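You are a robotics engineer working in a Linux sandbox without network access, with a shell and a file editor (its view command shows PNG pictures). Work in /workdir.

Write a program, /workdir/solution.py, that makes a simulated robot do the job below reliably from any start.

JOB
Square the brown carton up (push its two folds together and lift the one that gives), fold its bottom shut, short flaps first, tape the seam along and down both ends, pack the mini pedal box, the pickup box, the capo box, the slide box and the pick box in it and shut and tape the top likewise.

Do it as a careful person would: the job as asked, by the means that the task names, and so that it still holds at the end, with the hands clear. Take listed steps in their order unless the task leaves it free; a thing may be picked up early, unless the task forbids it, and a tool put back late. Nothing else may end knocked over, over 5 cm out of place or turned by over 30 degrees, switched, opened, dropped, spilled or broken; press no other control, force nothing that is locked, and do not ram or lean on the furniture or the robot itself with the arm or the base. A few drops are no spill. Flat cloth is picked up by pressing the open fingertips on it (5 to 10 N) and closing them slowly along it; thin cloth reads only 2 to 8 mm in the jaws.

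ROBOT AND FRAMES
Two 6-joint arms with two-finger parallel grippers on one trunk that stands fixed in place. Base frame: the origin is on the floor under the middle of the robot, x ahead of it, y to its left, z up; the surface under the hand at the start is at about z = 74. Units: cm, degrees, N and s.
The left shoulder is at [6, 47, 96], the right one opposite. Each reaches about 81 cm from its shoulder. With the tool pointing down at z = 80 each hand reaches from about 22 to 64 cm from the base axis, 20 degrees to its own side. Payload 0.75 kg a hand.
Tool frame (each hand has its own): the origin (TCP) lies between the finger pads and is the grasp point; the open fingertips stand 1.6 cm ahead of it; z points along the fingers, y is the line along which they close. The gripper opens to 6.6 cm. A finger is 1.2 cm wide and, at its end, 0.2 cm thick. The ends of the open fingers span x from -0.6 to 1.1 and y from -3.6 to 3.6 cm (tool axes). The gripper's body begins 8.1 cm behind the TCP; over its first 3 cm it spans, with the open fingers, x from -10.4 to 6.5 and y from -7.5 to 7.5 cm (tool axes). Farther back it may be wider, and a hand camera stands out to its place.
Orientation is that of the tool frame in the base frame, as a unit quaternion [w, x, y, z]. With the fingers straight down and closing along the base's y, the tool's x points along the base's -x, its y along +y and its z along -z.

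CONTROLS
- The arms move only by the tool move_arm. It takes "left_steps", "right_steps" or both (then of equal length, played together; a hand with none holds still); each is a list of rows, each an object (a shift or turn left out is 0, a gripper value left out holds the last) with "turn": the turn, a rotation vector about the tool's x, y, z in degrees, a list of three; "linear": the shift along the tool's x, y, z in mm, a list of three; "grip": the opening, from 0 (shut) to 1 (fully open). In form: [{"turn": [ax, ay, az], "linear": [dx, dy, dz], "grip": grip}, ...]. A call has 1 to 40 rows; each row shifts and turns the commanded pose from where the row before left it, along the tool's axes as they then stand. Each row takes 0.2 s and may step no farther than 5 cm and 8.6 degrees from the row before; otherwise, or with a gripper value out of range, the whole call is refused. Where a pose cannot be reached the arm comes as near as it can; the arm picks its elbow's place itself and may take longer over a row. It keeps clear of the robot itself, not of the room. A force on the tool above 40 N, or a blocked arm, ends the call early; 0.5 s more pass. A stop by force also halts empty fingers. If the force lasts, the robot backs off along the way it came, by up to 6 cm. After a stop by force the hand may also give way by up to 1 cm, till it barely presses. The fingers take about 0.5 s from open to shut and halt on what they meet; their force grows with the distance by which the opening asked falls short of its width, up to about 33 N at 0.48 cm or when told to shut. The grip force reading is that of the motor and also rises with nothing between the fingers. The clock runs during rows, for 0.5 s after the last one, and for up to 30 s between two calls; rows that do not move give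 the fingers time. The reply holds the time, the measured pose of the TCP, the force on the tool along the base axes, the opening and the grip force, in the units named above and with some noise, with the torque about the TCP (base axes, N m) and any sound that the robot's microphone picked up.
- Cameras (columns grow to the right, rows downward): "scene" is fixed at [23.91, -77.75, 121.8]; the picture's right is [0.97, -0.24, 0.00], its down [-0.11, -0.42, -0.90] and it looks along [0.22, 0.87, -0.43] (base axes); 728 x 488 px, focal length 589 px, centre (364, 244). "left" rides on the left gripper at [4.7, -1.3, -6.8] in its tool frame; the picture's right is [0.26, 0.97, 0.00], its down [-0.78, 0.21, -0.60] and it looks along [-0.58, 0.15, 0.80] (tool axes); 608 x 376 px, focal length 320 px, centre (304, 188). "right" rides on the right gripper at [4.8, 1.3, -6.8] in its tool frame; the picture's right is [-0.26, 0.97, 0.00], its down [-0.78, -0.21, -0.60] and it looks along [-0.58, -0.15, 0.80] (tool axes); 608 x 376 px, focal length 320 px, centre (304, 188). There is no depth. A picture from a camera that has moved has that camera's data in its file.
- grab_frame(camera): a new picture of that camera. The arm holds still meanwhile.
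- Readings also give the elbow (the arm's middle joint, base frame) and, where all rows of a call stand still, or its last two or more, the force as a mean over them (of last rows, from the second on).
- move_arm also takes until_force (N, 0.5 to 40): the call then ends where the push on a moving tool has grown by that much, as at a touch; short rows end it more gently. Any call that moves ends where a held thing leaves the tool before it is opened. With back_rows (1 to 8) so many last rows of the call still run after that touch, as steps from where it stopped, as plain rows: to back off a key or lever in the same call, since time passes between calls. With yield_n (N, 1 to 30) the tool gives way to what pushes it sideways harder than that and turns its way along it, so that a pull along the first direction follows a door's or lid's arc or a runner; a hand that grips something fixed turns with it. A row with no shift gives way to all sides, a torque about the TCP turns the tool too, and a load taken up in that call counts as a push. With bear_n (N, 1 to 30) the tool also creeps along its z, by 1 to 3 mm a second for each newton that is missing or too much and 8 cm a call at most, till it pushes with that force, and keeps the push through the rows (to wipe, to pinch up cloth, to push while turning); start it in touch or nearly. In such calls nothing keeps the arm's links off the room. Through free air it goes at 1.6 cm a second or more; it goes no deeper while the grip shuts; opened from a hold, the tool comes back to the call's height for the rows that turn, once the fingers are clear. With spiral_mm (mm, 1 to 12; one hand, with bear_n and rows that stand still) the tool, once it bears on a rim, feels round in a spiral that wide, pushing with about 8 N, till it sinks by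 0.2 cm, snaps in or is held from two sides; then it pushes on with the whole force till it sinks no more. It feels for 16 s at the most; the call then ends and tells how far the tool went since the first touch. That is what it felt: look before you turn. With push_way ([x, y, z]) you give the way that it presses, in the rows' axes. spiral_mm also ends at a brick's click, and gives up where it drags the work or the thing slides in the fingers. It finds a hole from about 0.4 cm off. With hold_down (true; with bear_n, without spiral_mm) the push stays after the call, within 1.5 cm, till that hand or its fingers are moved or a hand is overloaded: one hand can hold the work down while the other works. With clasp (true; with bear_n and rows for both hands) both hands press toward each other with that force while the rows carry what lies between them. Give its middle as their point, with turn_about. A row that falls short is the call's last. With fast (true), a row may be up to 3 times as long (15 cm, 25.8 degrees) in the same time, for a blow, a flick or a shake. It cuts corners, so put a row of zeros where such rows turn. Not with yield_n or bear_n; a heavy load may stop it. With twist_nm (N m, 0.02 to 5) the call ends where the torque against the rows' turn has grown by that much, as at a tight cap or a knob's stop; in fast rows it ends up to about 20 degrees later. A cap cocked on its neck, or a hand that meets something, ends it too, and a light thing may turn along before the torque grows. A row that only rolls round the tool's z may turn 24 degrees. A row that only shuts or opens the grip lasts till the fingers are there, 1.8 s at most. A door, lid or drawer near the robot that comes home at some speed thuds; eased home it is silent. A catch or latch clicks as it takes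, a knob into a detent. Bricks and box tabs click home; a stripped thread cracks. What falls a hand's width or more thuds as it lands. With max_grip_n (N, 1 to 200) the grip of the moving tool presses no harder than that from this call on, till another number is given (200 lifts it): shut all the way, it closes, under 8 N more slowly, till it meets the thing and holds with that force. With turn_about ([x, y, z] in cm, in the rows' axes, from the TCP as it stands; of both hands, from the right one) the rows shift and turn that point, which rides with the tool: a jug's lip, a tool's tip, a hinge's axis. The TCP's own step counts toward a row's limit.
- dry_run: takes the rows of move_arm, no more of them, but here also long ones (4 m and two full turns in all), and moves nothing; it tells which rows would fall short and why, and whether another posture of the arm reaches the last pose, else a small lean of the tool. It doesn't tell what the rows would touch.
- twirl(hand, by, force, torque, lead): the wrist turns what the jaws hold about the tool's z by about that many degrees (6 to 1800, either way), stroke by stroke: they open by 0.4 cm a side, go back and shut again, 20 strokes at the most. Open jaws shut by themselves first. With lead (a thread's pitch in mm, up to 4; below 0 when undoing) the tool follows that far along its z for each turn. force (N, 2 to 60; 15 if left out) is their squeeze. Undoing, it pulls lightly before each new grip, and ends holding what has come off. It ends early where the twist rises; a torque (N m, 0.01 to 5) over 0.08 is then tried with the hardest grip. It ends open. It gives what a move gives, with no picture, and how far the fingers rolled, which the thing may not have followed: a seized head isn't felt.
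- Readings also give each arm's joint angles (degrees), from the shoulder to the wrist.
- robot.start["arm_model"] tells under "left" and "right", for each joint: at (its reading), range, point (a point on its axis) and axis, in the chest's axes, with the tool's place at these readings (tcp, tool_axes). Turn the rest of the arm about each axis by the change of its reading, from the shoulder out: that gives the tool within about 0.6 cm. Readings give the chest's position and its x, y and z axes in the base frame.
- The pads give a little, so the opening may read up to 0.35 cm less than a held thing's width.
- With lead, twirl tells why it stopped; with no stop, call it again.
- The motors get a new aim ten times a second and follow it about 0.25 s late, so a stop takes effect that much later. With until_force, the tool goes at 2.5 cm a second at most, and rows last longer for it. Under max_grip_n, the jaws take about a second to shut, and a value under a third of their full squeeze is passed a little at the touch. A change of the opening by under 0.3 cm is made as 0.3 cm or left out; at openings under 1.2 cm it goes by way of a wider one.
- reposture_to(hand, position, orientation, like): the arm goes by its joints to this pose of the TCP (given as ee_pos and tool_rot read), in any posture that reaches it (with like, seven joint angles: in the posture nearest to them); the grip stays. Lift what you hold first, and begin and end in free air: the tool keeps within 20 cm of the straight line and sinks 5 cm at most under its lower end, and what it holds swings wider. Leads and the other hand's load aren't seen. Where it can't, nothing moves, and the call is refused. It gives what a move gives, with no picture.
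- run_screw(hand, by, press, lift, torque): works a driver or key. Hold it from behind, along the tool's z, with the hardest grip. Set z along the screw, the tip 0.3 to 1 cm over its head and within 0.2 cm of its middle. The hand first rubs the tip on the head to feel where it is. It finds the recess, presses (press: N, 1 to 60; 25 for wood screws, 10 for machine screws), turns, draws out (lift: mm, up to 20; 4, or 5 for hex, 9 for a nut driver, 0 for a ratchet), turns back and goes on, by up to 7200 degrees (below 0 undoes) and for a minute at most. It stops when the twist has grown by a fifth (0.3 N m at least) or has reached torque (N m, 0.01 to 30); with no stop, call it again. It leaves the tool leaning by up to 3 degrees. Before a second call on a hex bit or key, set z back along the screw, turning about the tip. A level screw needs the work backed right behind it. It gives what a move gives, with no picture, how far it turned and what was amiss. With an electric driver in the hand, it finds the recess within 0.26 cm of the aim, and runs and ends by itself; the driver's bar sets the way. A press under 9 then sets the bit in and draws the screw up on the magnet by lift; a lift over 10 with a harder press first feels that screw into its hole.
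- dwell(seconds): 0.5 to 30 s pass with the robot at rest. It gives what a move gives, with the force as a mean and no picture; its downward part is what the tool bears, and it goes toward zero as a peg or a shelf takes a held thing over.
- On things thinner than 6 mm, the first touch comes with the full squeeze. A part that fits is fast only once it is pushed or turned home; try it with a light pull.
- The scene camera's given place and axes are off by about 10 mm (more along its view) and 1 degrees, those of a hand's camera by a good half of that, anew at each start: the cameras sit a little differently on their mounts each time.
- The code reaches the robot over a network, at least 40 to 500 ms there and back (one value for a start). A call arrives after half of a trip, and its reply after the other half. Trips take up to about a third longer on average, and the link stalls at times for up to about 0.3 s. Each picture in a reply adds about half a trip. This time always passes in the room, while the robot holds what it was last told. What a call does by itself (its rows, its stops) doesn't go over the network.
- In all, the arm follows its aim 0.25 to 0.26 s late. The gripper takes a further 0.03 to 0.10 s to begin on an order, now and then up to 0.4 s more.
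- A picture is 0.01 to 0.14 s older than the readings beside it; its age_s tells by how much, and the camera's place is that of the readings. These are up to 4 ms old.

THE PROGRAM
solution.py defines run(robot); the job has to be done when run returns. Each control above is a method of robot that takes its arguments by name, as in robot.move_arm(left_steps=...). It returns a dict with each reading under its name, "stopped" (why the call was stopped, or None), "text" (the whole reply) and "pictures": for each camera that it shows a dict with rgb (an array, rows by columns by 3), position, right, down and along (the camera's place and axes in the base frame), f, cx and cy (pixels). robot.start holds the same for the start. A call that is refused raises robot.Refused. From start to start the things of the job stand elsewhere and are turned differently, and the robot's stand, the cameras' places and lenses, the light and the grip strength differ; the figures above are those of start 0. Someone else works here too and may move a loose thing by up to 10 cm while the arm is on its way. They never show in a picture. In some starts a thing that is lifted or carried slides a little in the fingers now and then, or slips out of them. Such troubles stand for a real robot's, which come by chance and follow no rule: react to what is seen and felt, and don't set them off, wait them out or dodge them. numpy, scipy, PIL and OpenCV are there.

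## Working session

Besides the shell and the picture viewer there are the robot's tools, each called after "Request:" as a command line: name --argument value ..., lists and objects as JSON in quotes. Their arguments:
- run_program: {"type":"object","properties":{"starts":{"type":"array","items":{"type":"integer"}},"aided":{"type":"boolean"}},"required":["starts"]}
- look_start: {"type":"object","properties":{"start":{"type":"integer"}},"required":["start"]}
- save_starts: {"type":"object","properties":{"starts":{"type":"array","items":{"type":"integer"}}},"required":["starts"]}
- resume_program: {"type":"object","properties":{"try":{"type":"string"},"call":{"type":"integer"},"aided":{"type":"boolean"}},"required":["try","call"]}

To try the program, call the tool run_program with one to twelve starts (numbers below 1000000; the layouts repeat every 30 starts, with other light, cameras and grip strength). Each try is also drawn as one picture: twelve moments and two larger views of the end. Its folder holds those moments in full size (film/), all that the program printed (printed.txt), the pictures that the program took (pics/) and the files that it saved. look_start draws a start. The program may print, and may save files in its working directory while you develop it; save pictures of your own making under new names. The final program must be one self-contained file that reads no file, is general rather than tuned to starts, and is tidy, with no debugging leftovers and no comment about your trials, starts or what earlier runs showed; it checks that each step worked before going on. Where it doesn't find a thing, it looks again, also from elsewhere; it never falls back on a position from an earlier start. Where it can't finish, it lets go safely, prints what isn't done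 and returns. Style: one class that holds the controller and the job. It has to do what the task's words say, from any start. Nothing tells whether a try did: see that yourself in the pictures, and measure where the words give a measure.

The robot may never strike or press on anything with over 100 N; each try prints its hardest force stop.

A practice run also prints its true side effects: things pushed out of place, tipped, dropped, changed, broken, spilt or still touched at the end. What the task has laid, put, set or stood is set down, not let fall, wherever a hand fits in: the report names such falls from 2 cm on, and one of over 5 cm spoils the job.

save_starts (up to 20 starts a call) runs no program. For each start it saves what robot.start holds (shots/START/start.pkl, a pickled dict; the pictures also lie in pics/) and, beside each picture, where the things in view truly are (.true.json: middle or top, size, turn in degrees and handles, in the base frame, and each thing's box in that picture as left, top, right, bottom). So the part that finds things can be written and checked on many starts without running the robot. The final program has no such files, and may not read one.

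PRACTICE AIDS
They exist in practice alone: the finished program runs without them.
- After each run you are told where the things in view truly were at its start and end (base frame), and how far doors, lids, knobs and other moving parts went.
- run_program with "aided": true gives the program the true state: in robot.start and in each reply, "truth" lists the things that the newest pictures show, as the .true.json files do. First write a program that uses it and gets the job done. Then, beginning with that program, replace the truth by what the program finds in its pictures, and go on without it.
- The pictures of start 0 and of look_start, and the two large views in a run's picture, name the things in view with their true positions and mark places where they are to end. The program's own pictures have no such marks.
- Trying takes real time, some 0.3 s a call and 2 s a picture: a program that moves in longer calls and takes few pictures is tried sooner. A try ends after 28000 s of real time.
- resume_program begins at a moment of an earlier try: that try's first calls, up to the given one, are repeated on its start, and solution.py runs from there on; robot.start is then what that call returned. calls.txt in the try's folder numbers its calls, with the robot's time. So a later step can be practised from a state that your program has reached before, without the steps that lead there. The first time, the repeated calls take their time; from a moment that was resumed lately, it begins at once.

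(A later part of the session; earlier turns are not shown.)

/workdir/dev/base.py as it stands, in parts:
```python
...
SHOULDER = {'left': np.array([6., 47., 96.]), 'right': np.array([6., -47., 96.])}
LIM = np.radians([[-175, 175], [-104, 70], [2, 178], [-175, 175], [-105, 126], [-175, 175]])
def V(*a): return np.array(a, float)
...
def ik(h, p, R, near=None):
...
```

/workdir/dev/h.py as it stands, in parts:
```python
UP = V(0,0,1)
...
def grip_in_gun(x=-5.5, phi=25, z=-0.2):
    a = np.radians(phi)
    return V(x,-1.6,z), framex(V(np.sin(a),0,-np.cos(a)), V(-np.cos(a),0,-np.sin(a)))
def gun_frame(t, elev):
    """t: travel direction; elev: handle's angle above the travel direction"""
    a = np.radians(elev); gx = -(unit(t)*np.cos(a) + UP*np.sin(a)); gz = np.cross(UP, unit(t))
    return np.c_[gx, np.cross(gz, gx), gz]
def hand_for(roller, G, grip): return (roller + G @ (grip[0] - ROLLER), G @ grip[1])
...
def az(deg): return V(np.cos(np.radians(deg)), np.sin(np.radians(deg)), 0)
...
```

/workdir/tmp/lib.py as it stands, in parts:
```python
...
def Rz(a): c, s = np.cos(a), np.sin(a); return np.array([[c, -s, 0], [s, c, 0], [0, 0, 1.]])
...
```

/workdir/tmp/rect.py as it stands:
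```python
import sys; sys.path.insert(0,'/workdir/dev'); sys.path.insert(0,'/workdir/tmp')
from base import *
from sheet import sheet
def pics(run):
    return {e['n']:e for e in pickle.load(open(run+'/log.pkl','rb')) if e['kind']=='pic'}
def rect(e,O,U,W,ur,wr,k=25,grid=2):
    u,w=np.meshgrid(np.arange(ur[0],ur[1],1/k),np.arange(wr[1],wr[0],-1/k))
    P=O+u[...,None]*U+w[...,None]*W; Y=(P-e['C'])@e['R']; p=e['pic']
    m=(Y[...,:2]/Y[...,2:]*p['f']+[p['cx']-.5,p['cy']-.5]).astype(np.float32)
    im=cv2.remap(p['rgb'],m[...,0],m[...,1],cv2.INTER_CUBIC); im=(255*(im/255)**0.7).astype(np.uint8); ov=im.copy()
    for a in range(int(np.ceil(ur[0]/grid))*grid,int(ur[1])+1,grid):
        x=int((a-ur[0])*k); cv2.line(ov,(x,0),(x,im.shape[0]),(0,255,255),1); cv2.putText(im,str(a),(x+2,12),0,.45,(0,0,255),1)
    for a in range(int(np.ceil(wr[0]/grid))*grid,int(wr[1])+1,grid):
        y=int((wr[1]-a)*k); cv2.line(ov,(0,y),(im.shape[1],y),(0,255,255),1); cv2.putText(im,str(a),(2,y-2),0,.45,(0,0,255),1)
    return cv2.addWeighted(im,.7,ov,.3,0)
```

View /workdir/tmp/s.png

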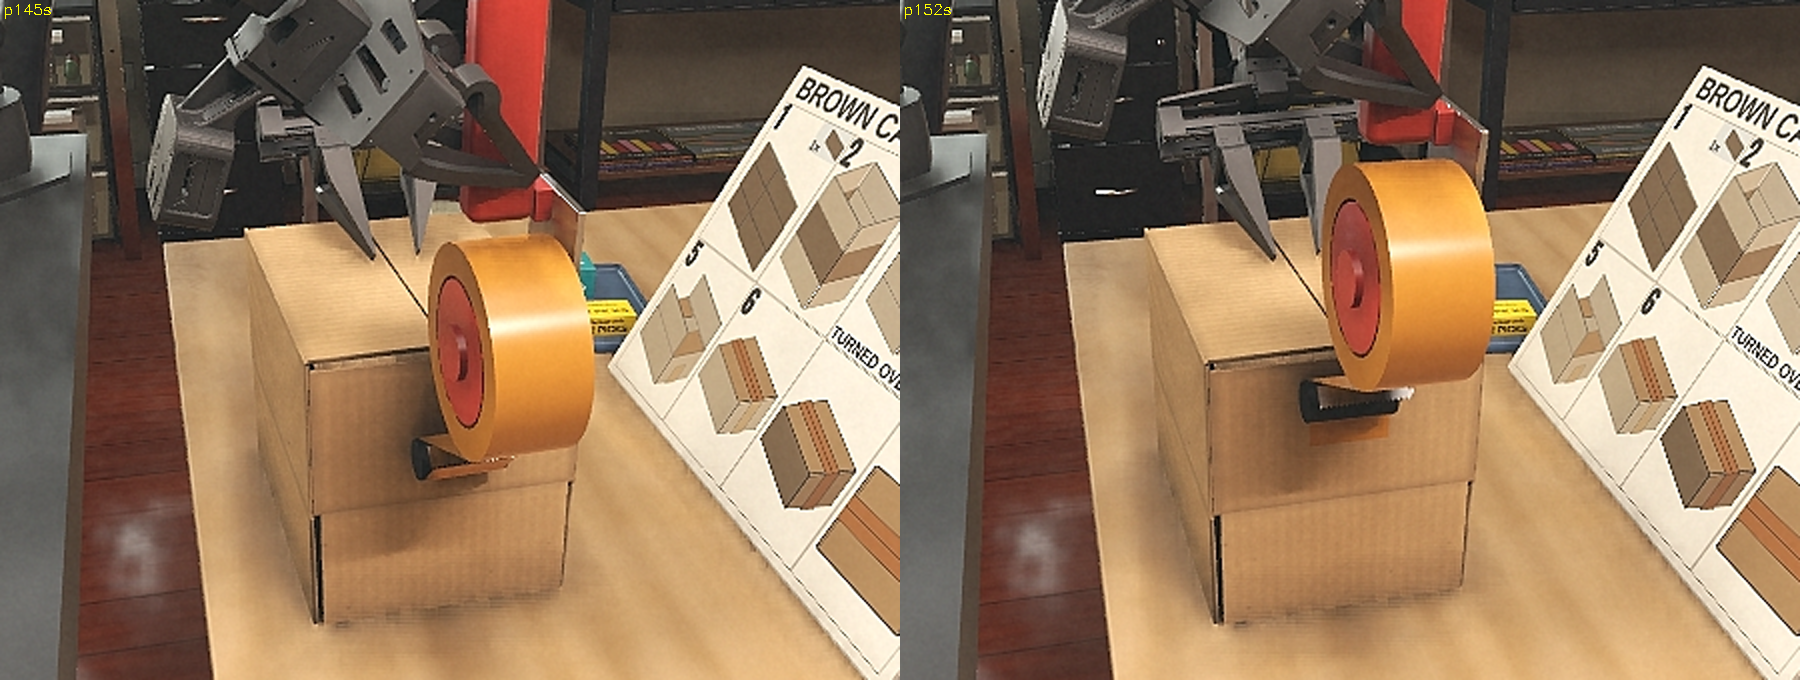

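```bash
cd /workdir; for f in 12 14 16 19 22 23 24; do echo "# e$f"; cat dev/e$f.py; done; cat tmp/mock.py
```

```text
# e12
def exp(d):
    def walls(): d.pic('scene'); T = d.truth; return T['brown carton']['tilt'], T['right wall']['now'], T['brown carton']['centre']
    d.pic('scene'); c = d.truth['brown carton']; G = Rz(np.radians(c['yaw'])); u, v = G[:,0], G[:,1]; O = V(*c['centre'][:2], 74) - v*1
    def L(s, z, ln):
        RL = lean(u, ln); low = RL @ V(.85, 0, 1.6); fr = RL @ V(-.35, 0, 1.6)
        return O + u*(s - fr@u) + UP*(z - low[2]), RL
    g = 3.5
    def Rr(s, z, lam):
        l = np.radians(lam); R = frame(-u*np.sin(l) - UP*np.cos(l), -u*np.cos(l) + UP*np.sin(l)); return O + u*s + UP*z - R @ V(.25, -g/2, 1.6), R
    def rep(t):
        e = [(d.at(h)[0] - d.want(h)[0]) @ u for h in HANDS]
        print('  ', t, np.round(e, 1), 'z', (d.at('right')[0] - d.want('right')[0])[2].round(2), 'F', [round(np.array(d.r[h + '_wrist_force']) @ u) for h in HANDS], d.r['right_wrist_force'][2], walls())
    d.jgo(left=L(-11.8, 8, 22), right=Rr(27.8, 8, 8.5), lgrip=.7, rgrip=g/6.6, quiet=True)
    d.go(left=L(-11.8, -.2, 22), right=Rr(27.8, -.1, 8.5), step=1.5, quiet=True); rep('down')
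    d.go(left=L(-10.8, -.2, 22), right=Rr(26.0, -.1, 8.5), step=.5, quiet=True); rep('squeeze')
    d.go(right=Rr(25.6, 2.5, 8.5), step=.5, quiet=True); rep('lift')
    for ll in (28, 34, 40):
        d.go(left=L(-10.8, -.2, ll), ang=3, quiet=True); rep(ll)
    d.go(right=Rr(24.6, 2.5, 8.5), step=.5, quiet=True); rep('more')
    for ll in (34, 28, 22):
        d.go(left=L(-10.8, -.2, ll), ang=3, quiet=True); rep(ll)
# e14
def exp(d):
    def walls(): d.pic('scene'); T = d.truth; return T['brown carton']['tilt'], T['right wall']['now'], T['brown carton']['centre'], T['brown carton']['yaw']
    G = Rz(np.radians(-97)); u, v = G[:,0], G[:,1]; O = V(44.2,-2.6, 74); g = 5.5
    lam = lambda th: np.interp(th, [20,50,90,135], [32,40,42,24]); pr = lambda th: np.interp(th, [20,70,80,110,135], [0,0,.5,.5,.3])
    p, R = cradle(O, u, 20, 32, g)
    d.jgo(left=stop_pose(O, u, -12, 8, 38), right=(p - R[:,2]*9, R), rgrip=g/6.6, quiet=True)
    d.go(left=stop_pose(O, u, -11.2, 0, 38), right=(p, R), step=1.5); print(walls())
    def to(a0, a1, k=1):
        d.go(right=[cradle(O, u, b, lam(b), g, pr(b)*k) for b in np.linspace(a0,a1,int(abs(a1-a0)/4)+2)[1:]], step=1.5); print(walls())
    to(20,55); to(55,81)
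    d.rel(dl=-u*3+UP*.5, quiet=True, step=1); print(walls()); d.rel(dl=-u*3+UP*8, quiet=True); d.rel(dl=-u*10+UP*6, quiet=True); print(walls())
    to(81,115); to(115,138); to(138,80,0)
    d.rel(dr=u*3+UP*3, quiet=True, step=1); d.rel(dr=u*4+UP*4, quiet=True); print(walls())
    c, u, v, w = carton(d); u = unit(V(u[0],u[1],0)); M = np.c_[u, np.cross(UP, u), UP]
    if d.truth['right wall']['now'] > 60: quarter(d, c + (w@u)*1.5*u, M, V(39,-10,74+13.1), -60)
# e16
def exp(d):
    d.pic('scene')
    c, u, v, w = carton(d); u = unit(V(u[0],u[1],0)); v = np.cross(UP, u)
    H0 = c + w*8.2 - v*5.05
    def hand(H, al, yaw=0, depth=2.5, psi=30):
        Q = Rz(np.radians(yaw)) @ expm(-u*np.radians(al))
        return H - Q @ v*depth, Q @ Rz(np.radians(psi)) @ framex(v, u)
    p, R = hand(H0, 0)
    R1 = hand(H0, 12)[1]
    d.jgo(right=(p - v*8 + UP*10, R1), rgrip=.9, flip={'right': False})
    d.go(right=(p - v*8 + UP*.7, R1), sync=True)
    d.go(right=(p, hand(H0, 4)[1]), step=1.5, sync=True)
    d.go(rgrip=0, hold=4); show(d)
    He = V(46,-12,74+18.1)
    def at(f, over): return hand(H0 + (He + UP*5 - H0)*f + UP*7*np.sin(np.pi*f), (90+over)*f, 9*f)
    d.go(right=[at(f, 20) for f in np.linspace(0,.5,9)[1:]], step=1.5); show(d)
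    d.go(right=[at(f, 20) for f in np.linspace(.5,1,9)[1:]], step=1.5); show(d)
    d.go(right=hand(He + UP*2, 110, 9), step=1); show(d)
    d.go(right=hand(He + UP*.2, 95, 9), step=1); show(d)
    d.go(rgrip=.6, hold=3); d.rel(dr=-d.want('right')[1][:,2]*10); show(d)
# e19
def exp(d):
    G = Rz(np.radians(-99)); u, v = G[:,0], G[:,1]
    def hand(H, al, yaw=0, depth=2.5, psi=30):
        Q = Rz(np.radians(yaw)) @ expm(-u*np.radians(al))
        return H - Q @ v*depth, Q @ Rz(np.radians(psi)) @ framex(v, u)
    H0 = d.want('right')[0] + v*2.5; Y = -45; G2 = Rz(np.radians(Y))
    He = V(39,-15,74+18.1) + G2 @ V(2.5, 7.8, 0)
    def at(f): return hand(H0 + (He + UP*3 - H0)*f + UP*8*np.sin(np.pi*f), 93*f, -3*(1-f) + (Y+96)*f*f)
    d.go(right=[at(f) for f in np.linspace(0,1,17)[1:]], step=1.5, sync=True)
    d.go(right=hand(He + UP*.1, 93, Y+96), step=1)
    d.go(rgrip=.7, hold=3, quiet=True); d.rel(dr=-d.want('right')[1][:,2]*9, sync=True, quiet=True); show(d)
    c, u = standing(d); f = np.cross(UP, u); print(c, u)
    def at(a, r=6., out=0, up=0):
        H = {}
        for h in HANDS:
            s = SIDE[h]; n = -s*u; R = expm(u*np.radians(8*s)) @ frame(n*np.sin(.45) - UP*np.cos(.45), -u)
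            H[h] = tipped(flap_tip(c - n*10.6, UP, n, a, r) - n*out + UP*up, R)
        return H
    d.jgo(**at(0, out=5, up=7), lgrip=0, rgrip=0, flip={'left': False, 'right': False}); d.go(**at(0, out=3), sync=True, quiet=True)
    def to(a0, a1):
        W = [at(a, np.interp(a, [60,120], [6,4.5])) for a in np.linspace(a0,a1,int(abs(a1-a0)/10)+2)]
        d.go(**{h: [w[h] for w in W] for h in HANDS}, step=1, quiet=a1<a0); show(d)
    to(0,150); to(150,40); to(40,150); d.call('dwell', seconds=15); show(d); to(150,40)
# e22
def exp(d):
    show(d); c, u = standing(d); f = np.cross(UP, u)
    def at(a):
        H = {}; lam = np.radians(np.interp(a, [90, 140], [24, 3])); r = np.interp(a, [60,120,150], [6,4.5,3.2])
        for h in HANDS:
            s = SIDE[h]; n = -s*u; R = expm(u*np.radians(8)) @ frame(n*np.sin(lam) - UP*np.cos(lam), -u)
            H[h] = tipped(flap_tip(c - n*10.6 + f*1, UP, n, a, r), R)
        return H
    def to(a0, a1):
        W = [at(a) for a in np.linspace(a0,a1,int(abs(a1-a0)/10)+2)]
        d.go(**{h: [w[h] for w in W] for h in HANDS}, step=1, quiet=a1<a0 or a0>50); show(d)
    qs(d, at(175))
    to(40,175); to(175,55)
    for t in (10, 20, 30):
        to(55,175); d.call('dwell', seconds=t); to(175,55)
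    d.call('dwell', seconds=20); show(d)
# e23
def exp(d):
    d.rel(dl=UP*6+V(0,6,0), dr=UP*7+V(0,-6,0), sync=True, quiet=True); show(d)
    c, u = standing(d); f = np.cross(UP, u); c = c + UP*.4 - u*5
    RL = lean(az(-84), 50); RR = lean(f*.8 - u*.6, 30) @ Rz(np.pi)
    def at(a, r=6.5, out=0, up=0):
        return {h: tipped(flap_tip(c - n*7.8, UP, n, a, r) - n*out + UP*up, R) for h, n, R in (('left', -f, RL), ('right', f, RR))}
    qs(d, at(0, out=2, up=4)); qs(d, at(90))
    d.jgo(**at(0, out=2, up=4), flip={'left': False, 'right': False}); d.go(**at(0, out=2), sync=True, quiet=True); show(d)
    def to(a0, a1):
        W = [at(a) for a in np.linspace(a0,a1,int(abs(a1-a0)/10)+2)]
        d.go(**{h: [w[h] for w in W] for h in HANDS}, step=1, quiet=a1<a0); show(d)
    to(0,45); to(45,90); to(90,110); d.call('dwell', seconds=10); to(110,15)
    d.rel(dl=UP*4, dr=UP*6-f*6+u*12, sync=True, quiet=True)
    c, u = standing(d); f = np.cross(UP, u); c = c + UP*.4 - u*4; RL = lean(u, 45)
    d.go(left=tipped(c + UP*8.5, RL), lgrip=.9, sync=True)
    d.go(left=tipped(c + UP*4, RL), step=1); show(d)
    d.go(left=tipped(c + UP*.5, RL), lgrip=.45, step=.7); show(d)
    d.go(left=tipped(c - UP*1, RL), step=.7); show(d)
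# e24
def exp(d):
    d.pic('scene'); c, u = standing(d); c = c + UP*.8; t = -u
    d.jgo(right=(V(34,-36,108), lean(V(1,0,0),0)), quiet=True)
    pick_gun(d); d.rel(dr=UP*12, quiet=True)
    d.jgo(right=hand_for(c + u*21 + UP*0, gun_frame(t, 88), GRIP), flip={'right': False}); d.pic('scene'); g = inhand(d)
    def go(s, z, el=88, **k): d.go(right=hand_for(c + u*s + UP*z, gun_frame(t, el), g), step=1, **k); show(d); inhand(d); words(d)
    go(13.5, -5); go(11.6, -5); go(11.6, -2); go(11.6, 0); go(10.6,.4); go(7,.4); go(4,.4)
"""python tmp/mock.py RUN CALL : run solution.py on a kinematic mock from that moment"""
import sys,glob,pickle,os,numpy as np
run=glob.glob('/workdir/runs/%s*'%sys.argv[1])[0]; n=int(sys.argv[2])
ns={}; exec(open('/workdir/solution.py').read(),ns); globals().update({k:ns[k] for k in 'fk ik pose angles expm HANDS SIDE Rot'.split()})
st=pickle.load(open(run+'/states.pkl','rb')); key=[k for k in st if st[k][5]==n][-1]
L=pickle.load(open(run+'/log.pkl','rb')); i=[i for i,e in enumerate(L) if e['kind']=='move' and e['r']['time_s']==key[0]][0]
pics=[e for e in L[i:] if e['kind']=='pic']+[e for e in L[:i][::-1] if e['kind']=='pic']
if not pics: pics=[e for e in pickle.load(open(glob.glob('/workdir/runs/%s*'%sys.argv[3])[0]+'/log.pkl','rb'))[::-1] if e['kind']=='pic']
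class M:
    Refused=Exception
    def __init__(s): s.start=dict(L[i]['r']); s.r=dict(s.start); s.cmd=dict(st[key][1]); s.q={h:angles(h,s.r) for h in HANDS}; s.minp=99
    def fin(s):
        for h in HANDS:
            p,R=s.cmd[h]; x,y,z,w=Rot.from_matrix(R).as_quat(); s.r[h+'_ee_pos']=p.tolist(); s.r[h+'_tool_rot']=[w,x,y,z]
            s.r[h+'_joint angles']=np.insert(np.degrees(s.q[h])*[SIDE[h],1,1,SIDE[h],1,SIDE[h]],2,0).tolist()
        s.r.update(stopped=None,text='',time_s=s.r['time_s']+1); s.r.pop('truth',None); return dict(s.r)
    def move_arm(s,**k):
        for h in HANDS:
            m=99
            for r in k.get(h+'_steps',[]):
                p,R=s.cmd[h]; s.cmd[h]=(p+R@np.array(r.get('linear',[0,0,0]))/10,R@expm(np.radians(r.get('turn',[0,0,0])))); a=ik(h,*s.cmd[h],s.q[h])
                if a is None: print('MOCK out of reach',h)
                else: s.q[h]=a; m=min(m,abs(np.degrees(a[4])))
            if m<12: print('MOCK near singular',h,round(m))
        return s.fin()
    def reposture_to(s,hand,position,orientation,like):
        s.cmd[hand]=(np.array(position),ns['Rq'](orientation)); s.q[hand]=angles(hand,{hand+'_joint angles':like}); return s.fin()
    def dwell(s,**k): return s.fin()
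    def grab_frame(s,camera): return {'pictures':{camera:pics[0]['pic']},'truth':pics[0]['truth']}
os.makedirs('/tmp/mock',exist_ok=True); os.chdir('/tmp/mock')
import io,contextlib
b=io.StringIO()
with contextlib.redirect_stdout(b): ns['run'](M())
out=b.getvalue().split('\n'); print('\n'.join(l[:200] for l in out if len(sys.argv)>4 or any(k in l for k in('MOCK','Error','repost','NO STATE'))) or 'mock ok')
```

```bash
cd /workdir; cat > tmp/g1.py <<'E'
exec(open('dev/base.py').read()); exec(open('dev/h.py').read())
G=grip_in_gun(-5,41,.3); G=(V(-5,-1.8,.3),G[1])
def path(c,t,g,e0=102,e1=30,e2=65):
    W=[(17,-4,e0),(12.5,-5,e0),(12.5,1,e0),(8,1,92),(0,1,75),(-8,1,55),(-12.5,1,e1+5),(-12.5,-4.5,e1),(-14,-4.5,e2),(-17,0,e2)]
    out=[]
    for a,b in zip(W,W[1:]):
        for f in np.linspace(0,1,4,endpoint=False):
            s,z,e=np.array(a)*(1-f)+np.array(b)*f
            out.append(hand_for(c-t*s+UP*z,gun_frame(t,e),g))
    return out
def margin(h,P):
    best=(-99,)
    for flip in (0,1):
        a=ik(h,*P[0])
        if a is None: return (-99,'reach0')
        if flip: a=a+V(0,0,0,np.pi,-2*a[4],np.pi); a[[3,5]]=(a[[3,5]]+np.pi)%(2*np.pi)-np.pi
        m=(99,'')
        for p,R in P:
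            a=ik(h,p,R,a)
            if a is None: return (-99,'reach')
            w=p-R[:,2]*20
            m=min(m,(np.degrees(min((a-LIM[:,0]).min(),(LIM[:,1]-a).min())),'lim'),(abs(np.degrees(a[4]))-5,'sing'),((60.6-np.linalg.norm(w-SHOULDER[h]))*4,'far'))
        best=max(best,m)
    return best
for ph in (41,25):
  g=(G[0],grip_in_gun(-5,ph,.3)[1])
  for top in (92.6,84.9):
    print('phi',ph,'top',top)
    for c in ((35,-10),(40,-10),(45,-10),(35,-18),(40,-18),(45,-18),(35,-2),(40,-2)):
        print(c,' '.join('%4d:%4d %-6s'%(y,*margin('right',path(V(*c,top),-az(y),g))) for y in (-70,-60,-50,-40,-30,-15,0)))
E
python tmp/g1.py
```

```text
phi 41 top 92.6
(35, -10)  -70: -99 reach   -60: -99 reach   -50: -55 lim     -40: -53 lim     -30: -53 lim     -15: -60 lim       0: -99 reach0
(40, -10)  -70: -99 reach   -60: -99 reach   -50: -51 lim     -40: -49 lim     -30: -52 lim     -15: -99 reach0    0: -99 reach0
(45, -10)  -70: -99 reach   -60: -99 reach   -50: -45 lim     -40: -45 lim     -30: -52 lim     -15: -99 reach0    0: -99 reach0
(35, -18)  -70: -99 reach   -60: -62 lim     -50: -61 lim     -40: -58 lim     -30: -60 lim     -15: -65 lim       0: -99 reach0
(40, -18)  -70: -99 reach   -60: -58 lim     -50: -56 lim     -40: -55 lim     -30: -60 lim     -15: -99 reach0    0: -99 reach0
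(45, -18)  -70: -99 reach   -60: -53 lim     -50: -51 lim     -40: -54 lim     -30: -60 lim     -15: -99 reach0    0: -99 reach0
(35, -2)  -70: -99 reach   -60: -99 reach   -50: -99 reach   -40: -99 reach   -30: -45 lim     -15: -99 reach0    0: -99 reach0
(40, -2)  -70: -99 reach   -60: -99 reach   -50: -99 reach   -40: -41 lim     -30: -42 lim     -15: -99 reach0    0: -99 reach0
phi 41 top 84.9
(35, -10)  -70: -99 reach   -60: -99 reach   -50: -67 lim     -40: -67 lim     -30: -67 lim     -15: -76 lim       0: -99 reach0
(40, -10)  -70: -99 reach   -60: -99 reach   -50: -63 lim     -40: -63 lim     -30: -66 lim     -15: -78 lim       0: -99 reach0
(45, -10)  -70: -99 reach   -60: -99 reach   -50: -58 lim     -40: -59 lim     -30: -65 lim     -15: -99 reach0    0: -99 reach0
(35, -18)  -70: -73 lim     -60: -73 lim     -50: -74 lim     -40: -73 lim     -30: -74 lim     -15: -83 lim       0: -91 lim   
(40, -18)  -70: -69 lim     -60: -70 lim     -50: -70 lim     -40: -70 lim     -30: -74 lim     -15: -85 lim       0: -99 reach0
(45, -18)  -70: -99 reach   -60: -65 lim     -50: -65 lim     -40: -68 lim     -30: -75 lim     -15: -99 reach0    0: -99 reach0
(35, -2)  -70: -99 reach   -60: -99 reach   -50: -99 reach   -40: -58 lim     -30: -58 lim     -15: -66 lim       0: -99 reach0
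(40, -2)  -70: -99 reach   -60: -99 reach   -50: -99 reach   -40: -54 lim     -30: -55 lim     -15: -99 reach0    0: -99 reach0
phi 25 top 92.6
(35, -10)  -70: -99 reach   -60: -71 lim     -50: -74 lim     -40: -76 lim     -30: -77 lim     -15: -78 lim       0: -99 reach0
(40, -10)  -70: -99 reach   -60: -68 lim     -50: -71 lim     -40: -73 lim     -30: -75 lim     -15: -82 lim       0: -99 reach0
(45, -10)  -70: -99 reach   -60: -65 lim     -50: -68 lim     -40: -70 lim     -30: -73 lim     -15: -99 reach0    0: -99 reach0Traceback (most recent call last):
  File "/workdir/tmp/g1.py", line 30, in <module>
    print(c,' '.join('%4d:%4d %-6s'%(y,*margin('right',path(V(*c,top),-az(y),g))) for y in (-70,-60,-50,-40,-30,-15,0)))
            ~~~~~~~~^^^^^^^^^^^^^^^^^^^^^^^^^^^^^^^^^^^^^^^^^^^^^^^^^^^^^^^^^^^^^^^^^^^^^^^^^^^^^^^^^^^^^^^^^^^^^^^^^^^
  File "/workdir/tmp/g1.py", line 30, in <genexpr>
    print(c,' '.join('%4d:%4d %-6s'%(y,*margin('right',path(V(*c,top),-az(y),g))) for y in (-70,-60,-50,-40,-30,-15,0)))
                     ~~~~~~~~~~~~~~^~~~~~~~~~~~~~~~~~~~~~~~~~~~~~~~~~~~~~~~~~~~~~
TypeError: not enough arguments for format string
```

```bash
cd /workdir; cat > tmp/g2.py <<'E'
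exec(open('tmp/g1.py').read().split('for ph in')[0])
import sys
for ph in (41,60):
 g=(G[0],grip_in_gun(-5,ph,.3)[1])
 for c,y in (((40,-10,92.6),-45),((40,-10,84.9),-45)):
  P=path(V(*c),-az(y),g); a=ik('right',*P[0]); print(ph,c,y)
  for p,R in P[::3]:
    a=ik('right',p,R,a); print('  ',p.round(0),(p-R[:,2]*20).round(0),None if a is None else np.degrees(a).round(0))
E
python tmp/g2.py
```

```text
41 (40, -10, 92.6) -45
   [ 57. -27. 107.] [ 48. -40. 119.] [ 10.  14.  84.  45.  51. 131.]
   [ 54. -25. 106.] [ 46. -37. 119.] [ 13.  11.  90.  45.  47. 132.]
   [ 54. -24. 109.] [ 45. -37. 121.] [ 15.   9.  88.  41.  49. 137.]
   [ 52. -23. 112.] [ 43. -35. 125.] [ 18.   6.  85.  35.  51. 144.]
   [ 48. -19. 112.] [ 38. -30. 126.] [ 29.   1.  90.  20.  44. 156.]
   [ 41. -11. 113.] [ 29. -20. 126.] [ 50.  -2.  93. -16.  41. 187.]
   [ 33.  -4. 112.] [ 19. -11. 124.] [ 71.   5.  87. -45.  54. 210.]
   [ 26.   3. 110.] [ 10.  -2. 120.] [ 85.  20.  74. -59.  70. 215.]
   [ 21.   8. 107.] [  3.   5. 115.] [ 93.  36.  58. -68.  83. 209.]
   [ 21.   9. 102.] [  2.   6. 109.] [ 94.  40.  61. -71.  82. 214.]
   [ 23.   7. 104.] [  6.   2. 114.] [ 90.  29.  72. -63.  72. 222.]
   [ 26.   4. 108.] [ 11.  -3. 120.] [ 83.  17.  79. -51.  61. 224.]
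41 (40, -10, 84.9) -45
   [ 57. -27.  99.] [ 48. -40. 112.] [ 10.  18.  94.  54.  43. 117.]
   [ 54. -25.  98.] [ 46. -37. 111.] [ 13.  15.  99.  56.  38. 116.]
   [ 54. -24. 101.] [ 45. -37. 114.] [ 15.  12.  98.  51.  40. 123.]
   [ 52. -23. 104.] [ 43. -35. 117.] [ 18.   8.  97.  44.  40. 132.]
   [ 48. -19. 105.] [ 38. -30. 118.] [ 29.   3. 102.  28.  30. 146.]
   [ 41. -11. 105.] [ 29. -20. 118.] [ 50.   0. 105. -24.  28. 196.]
   [ 33.  -4. 104.] [ 19. -11. 116.] [ 71.   8.  99. -55.  45. 225.]
   [ 26.   3. 103.] [ 10.  -2. 113.] [ 85.  22.  85. -64.  64. 228.]
   [21.  8. 99.] [  3.   5. 107.] [ 93.  39.  67. -70.  78. 221.]
   [21.  9. 94.] [  2.   6. 101.] [ 94.  46.  67. -73.  79. 225.]
   [23.  7. 97.] [  6.   2. 106.] [ 90.  33.  79. -67.  67. 234.]
   [ 26.   4. 100.] [ 11.  -3. 112.] [ 83.  21.  89. -58.  53. 237.]
60 (40, -10, 92.6) -45
   [ 57. -27. 107.] [ 52. -37. 123.] [ 12.  24.  62.  26.  75. 148.]
   [ 54. -25. 106.] [ 50. -35. 123.] [ 16.  20.  70.  25.  70. 150.]
   [ 54. -24. 109.] [ 49. -34. 125.] [ 17.  19.  66.  24.  74. 153.]
   [ 52. -23. 112.] [ 47. -32. 129.] [ 20.  17.  61.  20.  78. 158.]
   [ 48. -19. 112.] [ 42. -26. 130.] [ 30.  11.  68.   9.  72. 165.]
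   [ 41. -11. 113.] [ 32. -16. 130.] [ 50.   9.  71. -13.  71. 183.]
   [ 33.  -4. 112.] [ 21.  -6. 128.] [ 70.  17.  64. -33.  80. 198.]
   [ 26.   3. 110.] [ 12.   4. 124.] [ 84.  34.  44. -49.  95. 200.]
   [ 21.   8. 107.] [  4.  11. 117.] None
   [ 21.   9. 102.] [  3.  12. 111.] None
   [ 23.   7. 104.] [  8.   8. 117.] [  88.   43.   40.  -51.   96. -155.]
   [ 26.   4. 108.] [ 14.   2. 124.] [  81.   29.   53.  -36.   86. -152.]
60 (40, -10, 84.9) -45
   [ 57. -27.  99.] [ 52. -37. 116.] [ 12.  25.  75.  28.  62. 141.]
   [ 54. -25.  98.] [ 50. -35. 115.] [ 16.  21.  82.  28.  58. 143.]
   [ 54. -24. 101.] [ 49. -34. 118.] [ 17.  19.  80.  27.  61. 146.]
   [ 52. -23. 104.] [ 47. -32. 121.] [ 20.  16.  78.  22.  63. 152.]
   [ 48. -19. 105.] [ 42. -26. 122.] [ 30.  11.  84.  11.  57. 162.]
   [ 41. -11. 105.] [ 32. -16. 122.] [ 50.   8.  87. -14.  56. 187.]
   [ 33.  -4. 104.] [ 21.  -6. 120.] [ 70.  16.  79. -36.  68. 207.]
   [ 26.   3. 103.] [ 12.   4. 116.] [ 84.  33.  61. -49.  85. 212.]
   [21.  8. 99.] [  4.  11. 109.] [ 92.  57.  30. -60. 102. 202.]
   [21.  9. 94.] [  3.  12. 103.] [ 93.  63.  29. -62. 101. 205.]
   [23.  7. 97.] [  8.   8. 109.] [ 88.  44.  54. -50.  87. 216.]
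   [ 26.   4. 100.] [ 14.   2. 116.] [ 81.  29.  68. -38.  74. 217.]
```

```bash
cd /workdir; cat > tmp/g2.py <<'E'
exec(open('tmp/g1.py').read().split('for ph in')[0])
for ph in (25,45,60):
  g=(G[0],grip_in_gun(-5,ph,.3)[1]@Rz(np.pi))
  for top in (92.6,84.9):
    print('phi',ph,'top',top)
    for c in ((35,-10),(40,-10),(45,-10),(35,-16),(40,-16),(45,-16),(40,-22)):
        print(c,' '.join('%4d:%4d %-6s'%(y,*(margin('right',path(V(*c,top),-az(y),g))+('',))[:2]) for y in (-70,-60,-50,-40,-30,-20)))
E
python tmp/g2.py
```

```text
phi 25 top 92.6
(35, -10)  -70: -99 reach   -60:   7 far     -50:  10 sing    -40:   9 sing    -30:   8 sing    -20:   6 sing  
(40, -10)  -70: -99 reach   -60:   7 far     -50:   9 sing    -40:   9 sing    -30:   7 sing    -20:   4 sing  
(45, -10)  -70: -99 reach   -60:   6 far     -50:  10 sing    -40:   9 sing    -30:   6 sing    -20: -99 reach0
(35, -16)  -70:   5 sing    -60:  10 sing    -50:  11 sing    -40:  10 sing    -30:   9 sing    -20:   6 sing  
(40, -16)  -70:   8 sing    -60:  10 sing    -50:   9 sing    -40:   8 sing    -30:   7 sing    -20:   3 sing  
(45, -16)  -70:   6 far     -60:   9 sing    -50:   9 sing    -40:   8 sing    -30:   4 sing    -20:  -1 sing  
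(40, -22)  -70:  10 sing    -60:  11 sing    -50:  10 sing    -40:   9 sing    -30:   7 sing    -20:   3 sing  
phi 25 top 84.9
(35, -10)  -70: -99 reach   -60:  -2 sing    -50:  -1 sing    -40:  -2 sing    -30:  -2 sing    -20:   0 sing  
(40, -10)  -70: -99 reach   -60:  -3 sing    -50:  -3 sing    -40:  -4 sing    -30:   0 sing    -20:   1 sing  
(45, -10)  -70: -99 reach   -60:  -4 sing    -50:  -3 sing    -40:  -1 sing    -30:  -1 sing    -20:   3 sing  
(35, -16)  -70:  -1 sing    -60:  -4 sing    -50:   0 sing    -40:  -3 sing    -30:   1 sing    -20:   0 sing  
(40, -16)  -70:  -2 sing    -60:   0 sing    -50:  -3 sing    -40:  -1 sing    -30:   0 sing    -20:   3 sing  
(45, -16)  -70:  -3 sing    -60:  -4 sing    -50:  -2 sing    -40:   0 sing    -30:   1 sing    -20:   6 sing  
(40, -22)  -70:  -3 sing    -60:  -1 sing    -50:  -3 sing    -40:   0 sing    -30:   0 sing    -20:   4 sing  
phi 45 top 92.6
(35, -10)  -70: -99 reach   -60: -99 reach   -50:   1 far     -40:  24 far     -30:  32 far     -20:  14 far   
(40, -10)  -70: -99 reach   -60: -99 reach   -50:   2 far     -40:  26 far     -30:  14 far     -20: -99 reach0
(45, -10)  -70: -99 reach   -60: -99 reach   -50:   2 far     -40:  15 far     -30: -99 reach0  -20: -99 reach0
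(35, -16)  -70: -99 reach   -60:   3 far     -50:  24 far     -40:  39 sing    -30:  36 far     -20:  19 far   
(40, -16)  -70: -99 reach   -60:   3 far     -50:  25 far     -40:  35 far     -30:  18 far     -20:   1 far   
(45, -16)  -70: -99 reach   -60:   1 far     -50:  25 far     -40:  18 far     -30:   0 far     -20: -99 reach0
(40, -22)  -70:   5 far     -60:  25 far     -50:  39 sing    -40:  35 far     -30:  19 far     -20:   3 far   
phi 45 top 84.9
(35, -10)  -70: -99 reach   -60: -99 reach   -50:   7 far     -40:  24 lim     -30:  24 sing    -20:  22 sing  
(40, -10)  -70: -99 reach   -60: -99 reach   -50:   9 far     -40:  26 lim     -30:  24 sing    -20:   7 far   
(45, -10)  -70: -99 reach   -60: -99 reach   -50:   9 far     -40:  26 lim     -30:   7 far     -20: -99 reach0
(35, -16)  -70: -99 reach   -60:   9 far     -50:  24 lim     -40:  25 sing    -30:  23 sing    -20:  20 sing  
(40, -16)  -70: -99 reach   -60:   9 far     -50:  25 lim     -40:  24 sing    -30:  22 sing    -20:  12 far   
(45, -16)  -70: -99 reach   -60:   8 far     -50:  25 lim     -40:  24 sing    -30:  10 far     -20: -99 reach0
(40, -22)  -70:  11 far     -60:  25 lim     -50:  25 sing    -40:  23 sing    -30:  20 sing    -20:  14 far   
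phi 60 top 92.6
(35, -10)  -70: -99 reach   -60: -99 reach   -50: -99 reach   -40:   4 far     -30:  14 far     -20: -99 reach0
(40, -10)  -70: -99 reach   -60: -99 reach   -50: -99 reach   -40:   6 far     -30: -99 reach0  -20: -99 reach0
(45, -10)  -70: -99 reach   -60: -99 reach   -50: -99 reach   -40: -99 reach0  -30: -99 reach0  -20: -99 reach0
(35, -16)  -70: -99 reach   -60: -99 reach   -50:   4 far     -40:  25 lim     -30:  19 far     -20:   4 far   
(40, -16)  -70: -99 reach   -60: -99 reach   -50:   5 far     -40:  17 far     -30:   1 far     -20: -99 reach0
(45, -16)  -70: -99 reach   -60: -99 reach   -50:   4 far     -40:   0 far     -30: -99 reach0  -20: -99 reach0
(40, -22)  -70: -99 reach   -60:   6 far     -50:  25 lim     -40:  19 far     -30:   3 far     -20: -99 reach0
phi 60 top 84.9
(35, -10)  -70: -99 reach   -60: -99 reach   -50: -99 reach   -40:  12 far     -30:  27 far     -20:  10 far   
(40, -10)  -70: -99 reach   -60: -99 reach   -50: -99 reach   -40:  15 far     -30:   9 far     -20: -99 reach0
(45, -10)  -70: -99 reach   -60: -99 reach   -50: -99 reach   -40:   9 far     -30: -99 reach0  -20: -99 reach0
(35, -16)  -70: -99 reach   -60: -99 reach   -50:  12 far     -40:  28 lim     -30:  32 far     -20:  16 far   
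(40, -16)  -70: -99 reach   -60: -99 reach   -50:  14 far     -40:  29 lim     -30:  14 far     -20: -99 reach0
(45, -16)  -70: -99 reach   -60: -99 reach   -50:  13 far     -40:  12 far     -30: -99 reach0  -20: -99 reach0
(40, -22)  -70: -99 reach   -60:  14 far     -50:  29 lim     -40:  32 far     -30:  16 far     -20:   1 far   
```

```bash
cd /workdir; ls shots/0 shots/0/pics; python - <<'E'
import json,glob
for f in sorted(glob.glob('shots/0/**/*.true.json',recursive=True)):
    print(f)
    for t in json.load(open(f)): print('  ',{k:v for k,v in t.items() if k!='box'})
    break
E
cat tmp/a5.py | head -40; python - <<'E'
import json,glob
for s in range(30):
    T={}
    for f in glob.glob(f'/workdir/shots/{s}/**/*.true.json',recursive=True):
        for t in json.load(open(f)): T[t['name']]=t
    print(s,[k for k in T if 'carton' not in k and 'box' not in k])
    if s>3: break
E
```

```text
shots/0:
pics
start.pkl

shots/0/pics:
000_left.json
000_left.png
000_left.true.json
000_right.json
000_right.png
000_right.true.json
000_scene.json
000_scene.png
000_scene.true.json
shots/0/pics/000_left.true.json
from rect import *
from ba import camR
ims=[]
for s in (21,13,0,23):
    p=pickle.load(open(f'shots/{s}/start.pkl','rb'))['pictures']['scene']
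    e={'C':p['position'],'R':camR(p),'pic':p}
    ims.append(rect(e,V(0,0,83.3),V(0,-1,0),V(1,0,0),(-75,75),(-20,40),6,10))
sheet(ims,2,'tmp/s.png')Traceback (most recent call last):
  File "<stdin>", line 4, in <module>
AttributeError: 'str' object has no attribute 'items'
Traceback (most recent call last):
  File "<stdin>", line 5, in <module>
TypeError: string indices must be integers, not 'str'
```

```bash
cd /workdir; python - <<'E'
import json,glob
j=json.load(open('shots/0/pics/000_scene.true.json')); print(j.keys())
for k,v in j.items():
    if isinstance(v,list):
        for t in v: print('  ',{a:b for a,b in t.items() if a!='box'})
    else: print(k,v)
E
cat tmp/rect.py tmp/sheet.py; grep -l -i leaflet tmp/*.py; cat tmp/a4.py tmp/a6.py | head -60
```

```text
dict_keys(['time_s', 'things'])
time_s 0.0
   {'name': 'brown carton', 'centre': [43.8, -6.6, 74.2], 'size': [22.0, 10.1, 0.4], 'yaw': -98.0, 'tilt': 0, 'foot_top_z': [74.0, 74.3]}
   {'name': 'mini pedal box', 'centre': [48.1, 26.8, 76.6], 'size': [10.2, 5.2, 4.4], 'yaw': -7.0, 'tilt': 0, 'foot_top_z': [74.4, 78.8]}
   {'name': 'brown carton inside', 'top': [39.4, -6.0, 82.3], 'size': [20.8, 14.8], 'yaw': -98.0}
   {'name': 'pickup box', 'centre': [62.0, 25.0, 76.0], 'size': [9.2, 4.6, 3.2], 'yaw': -7.0, 'tilt': 0, 'foot_top_z': [74.4, 77.6]}
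   {'name': 'capo box', 'centre': [44.0, 18.0, 75.6], 'size': [8.0, 3.8, 2.4], 'yaw': -9.0, 'tilt': 0, 'foot_top_z': [74.4, 76.8]}
   {'name': 'slide box', 'centre': [54.7, 16.7, 76.0], 'size': [7.0, 3.2, 3.2], 'yaw': -9.0, 'tilt': 0, 'foot_top_z': [74.4, 77.6]}
   {'name': 'pick box', 'centre': [64.4, 15.5, 75.4], 'size': [5.8, 3.6, 2.0], 'yaw': -6.0, 'tilt': 0, 'foot_top_z': [74.4, 76.4]}
   {'name': 'brown carton front bottom flap', 'centre': [34.8, -5.3, 74.2], 'handles': [[32.1, -1.4, 74.2]], 'moves': 'turns', 'axis': [0.14, 0.99, 0.0], 'pivot': [38.8, -5.9, 74.2], 'now': 0.0, 'shut_open': [90.0, 0.0]}
   {'name': 'brown carton left bottom flap', 'centre': [35.6, -2.4, 74.8], 'handles': [[32.0, -4.5, 74.9]], 'moves': 'turns', 'axis': [-0.14, -0.99, 0.03], 'pivot': [39.6, -3.0, 74.8], 'now': 0.0, 'shut_open': [90.0, 0.0]}
   {'name': 'brown carton back bottom flap', 'centre': [32.5, -21.2, 75.1], 'handles': [[28.8, -24.2, 75.1]], 'moves': 'turns', 'axis': [-0.14, -0.99, 0.0], 'pivot': [36.5, -21.8, 75.1], 'now': 0.0, 'shut_open': [90.0, 0.0]}
   {'name': 'brown carton left wall', 'centre': [44.2, -3.7, 74.8], 'moves': 'turns', 'axis': [-0.99, 0.14, 0.0], 'pivot': [43.1, -11.6, 74.9], 'now': 2.0, 'shut_open': [90.0, 0.0]}
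   {'name': 'brown carton back wall', 'centre': [41.5, -22.5, 75.1], 'moves': 'turns', 'axis': [-0.99, 0.14, 0.0], 'pivot': [40.0, -33.4, 74.9], 'now': 178.0, 'shut_open': [90.0, 0.0]}
   {'name': 'brown carton right bottom flap', 'centre': [32.4, -24.2, 74.5], 'handles': [[29.6, -21.2, 74.4]], 'moves': 'turns', 'axis': [0.14, 0.99, -0.03], 'pivot': [36.5, -24.8, 74.5], 'now': -0.0, 'shut_open': [90.0, 0.0]}
   {'name': 'brown carton right wall', 'centre': [41.1, -25.5, 74.5], 'moves': 'turns', 'axis': [-0.99, 0.14, 0.0], 'pivot': [42.2, -17.5, 74.3], 'now': 2.0, 'shut_open': [90.0, 0.0]}
   {'name': 'brown carton left top flap', 'centre': [52.9, -4.9, 74.8], 'handles': [[56.1, -5.4, 74.8]], 'moves': 'turns', 'axis': [0.14, 0.99, -0.03], 'pivot': [48.9, -4.3, 74.8], 'now': 0.0, 'shut_open': [90.0, 0.0]}
   {'name': 'brown carton front top flap', 'centre': [52.9, -8.0, 74.2], 'handles': [[56.0, -8.4, 74.2]], 'moves': 'turns', 'axis': [-0.14, -0.99, 0.0], 'pivot': [48.8, -7.4, 74.2], 'now': 0.0, 'shut_open': [90.0, 0.0]}
import sys; sys.path.insert(0,'/workdir/dev'); sys.path.insert(0,'/workdir/tmp')
from base import *
from sheet import sheet
def pics(run):
    return {e['n']:e for e in pickle.load(open(run+'/log.pkl','rb')) if e['kind']=='pic'}
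def rect(e,O,U,W,ur,wr,k=25,grid=2):
    u,w=np.meshgrid(np.arange(ur[0],ur[1],1/k),np.arange(wr[1],wr[0],-1/k))
    P=O+u[...,None]*U+w[...,None]*W; Y=(P-e['C'])@e['R']; p=e['pic']
    m=(Y[...,:2]/Y[...,2:]*p['f']+[p['cx']-.5,p['cy']-.5]).astype(np.float32)
    im=cv2.remap(p['rgb'],m[...,0],m[...,1],cv2.INTER_CUBIC); im=(255*(im/255)**0.7).astype(np.uint8); ov=im.copy()
    for a in range(int(np.ceil(ur[0]/grid))*grid,int(ur[1])+1,grid):
        x=int((a-ur[0])*k); cv2.line(ov,(x,0),(x,im.shape[0]),(0,255,255),1); cv2.putText(im,str(a),(x+2,12),0,.45,(0,0,255),1)
    for a in range(int(np.ceil(wr[0]/grid))*grid,int(wr[1])+1,grid):
        y=int((wr[1]-a)*k); cv2.line(ov,(0,y),(im.shape[1],y),(0,255,255),1); cv2.putText(im,str(a),(2,y-2),0,.45,(0,0,255),1)
    return cv2.addWeighted(im,.7,ov,.3,0)
import sys, numpy as np, pickle, cv2
from PIL import Image
def sheet(ims, cols, out, scale=1.0):
    ims=[cv2.resize(i,None,fx=scale,fy=scale,interpolation=cv2.INTER_AREA if scale<1 else cv2.INTER_CUBIC) for i in ims]
    h=max(i.shape[0] for i in ims); w=max(i.shape[1] for i in ims)
    rows=(len(ims)+cols-1)//cols
    S=np.zeros((rows*h,cols*w,3),np.uint8)
    for k,i in enumerate(ims):
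        S[k//cols*h:k//cols*h+i.shape[0],k%cols*w:k%cols*w+i.shape[1]]=i
    Image.fromarray(S).save(out)
if __name__=='__main__':
    cam=sys.argv[1]; ss=[int(a) for a in sys.argv[2].split(',')]
    ims=[]
    for s in ss:
        d=pickle.load(open(f'shots/{s}/start.pkl','rb')); im=d['pictures'][cam]['rgb'].copy()
        cv2.putText(im,str(s),(5,25),0,0.9,(255,255,0),2); ims.append(im)
    sheet(ims,int(sys.argv[3]),'tmp/s.png',float(sys.argv[4]))
from rect import *
P=pics('runs/006_start0'); G=Rz(np.radians(-13)); O=V(43.3,-41.7,0)
ims=[rect(P[n],O+[0,0,z],G[:,0],G[:,1],(-17,17),(-8,8),27) for n,z in((3,78.4),(15,79.3),(5,79.3),(7,79.4))]
for n in (23,25,27):
    p,R=P[n]['at']['right']; ims.append(rect(P[n],p,R[:,2],R[:,0 if n==23 else 1],(-31,3),(-13,10),27))
sheet(ims,2,'tmp/s.png')
from rect import *
from ba import camR
ims=[]
for s in range(30):
    p=pickle.load(open(f'shots/{s}/start.pkl','rb'))['pictures']['scene']
    e={'C':p['position'],'R':camR(p),'pic':p}
    im=rect(e,V(0,0,74.5),V(0,-1,0),V(1,0,0),(-50,60),(10,80),3.5,10); cv2.putText(im,str(s),(340,235),0,.8,(0,255,0),2); ims.append(im)
sheet(ims,5,'tmp/s.png')
```

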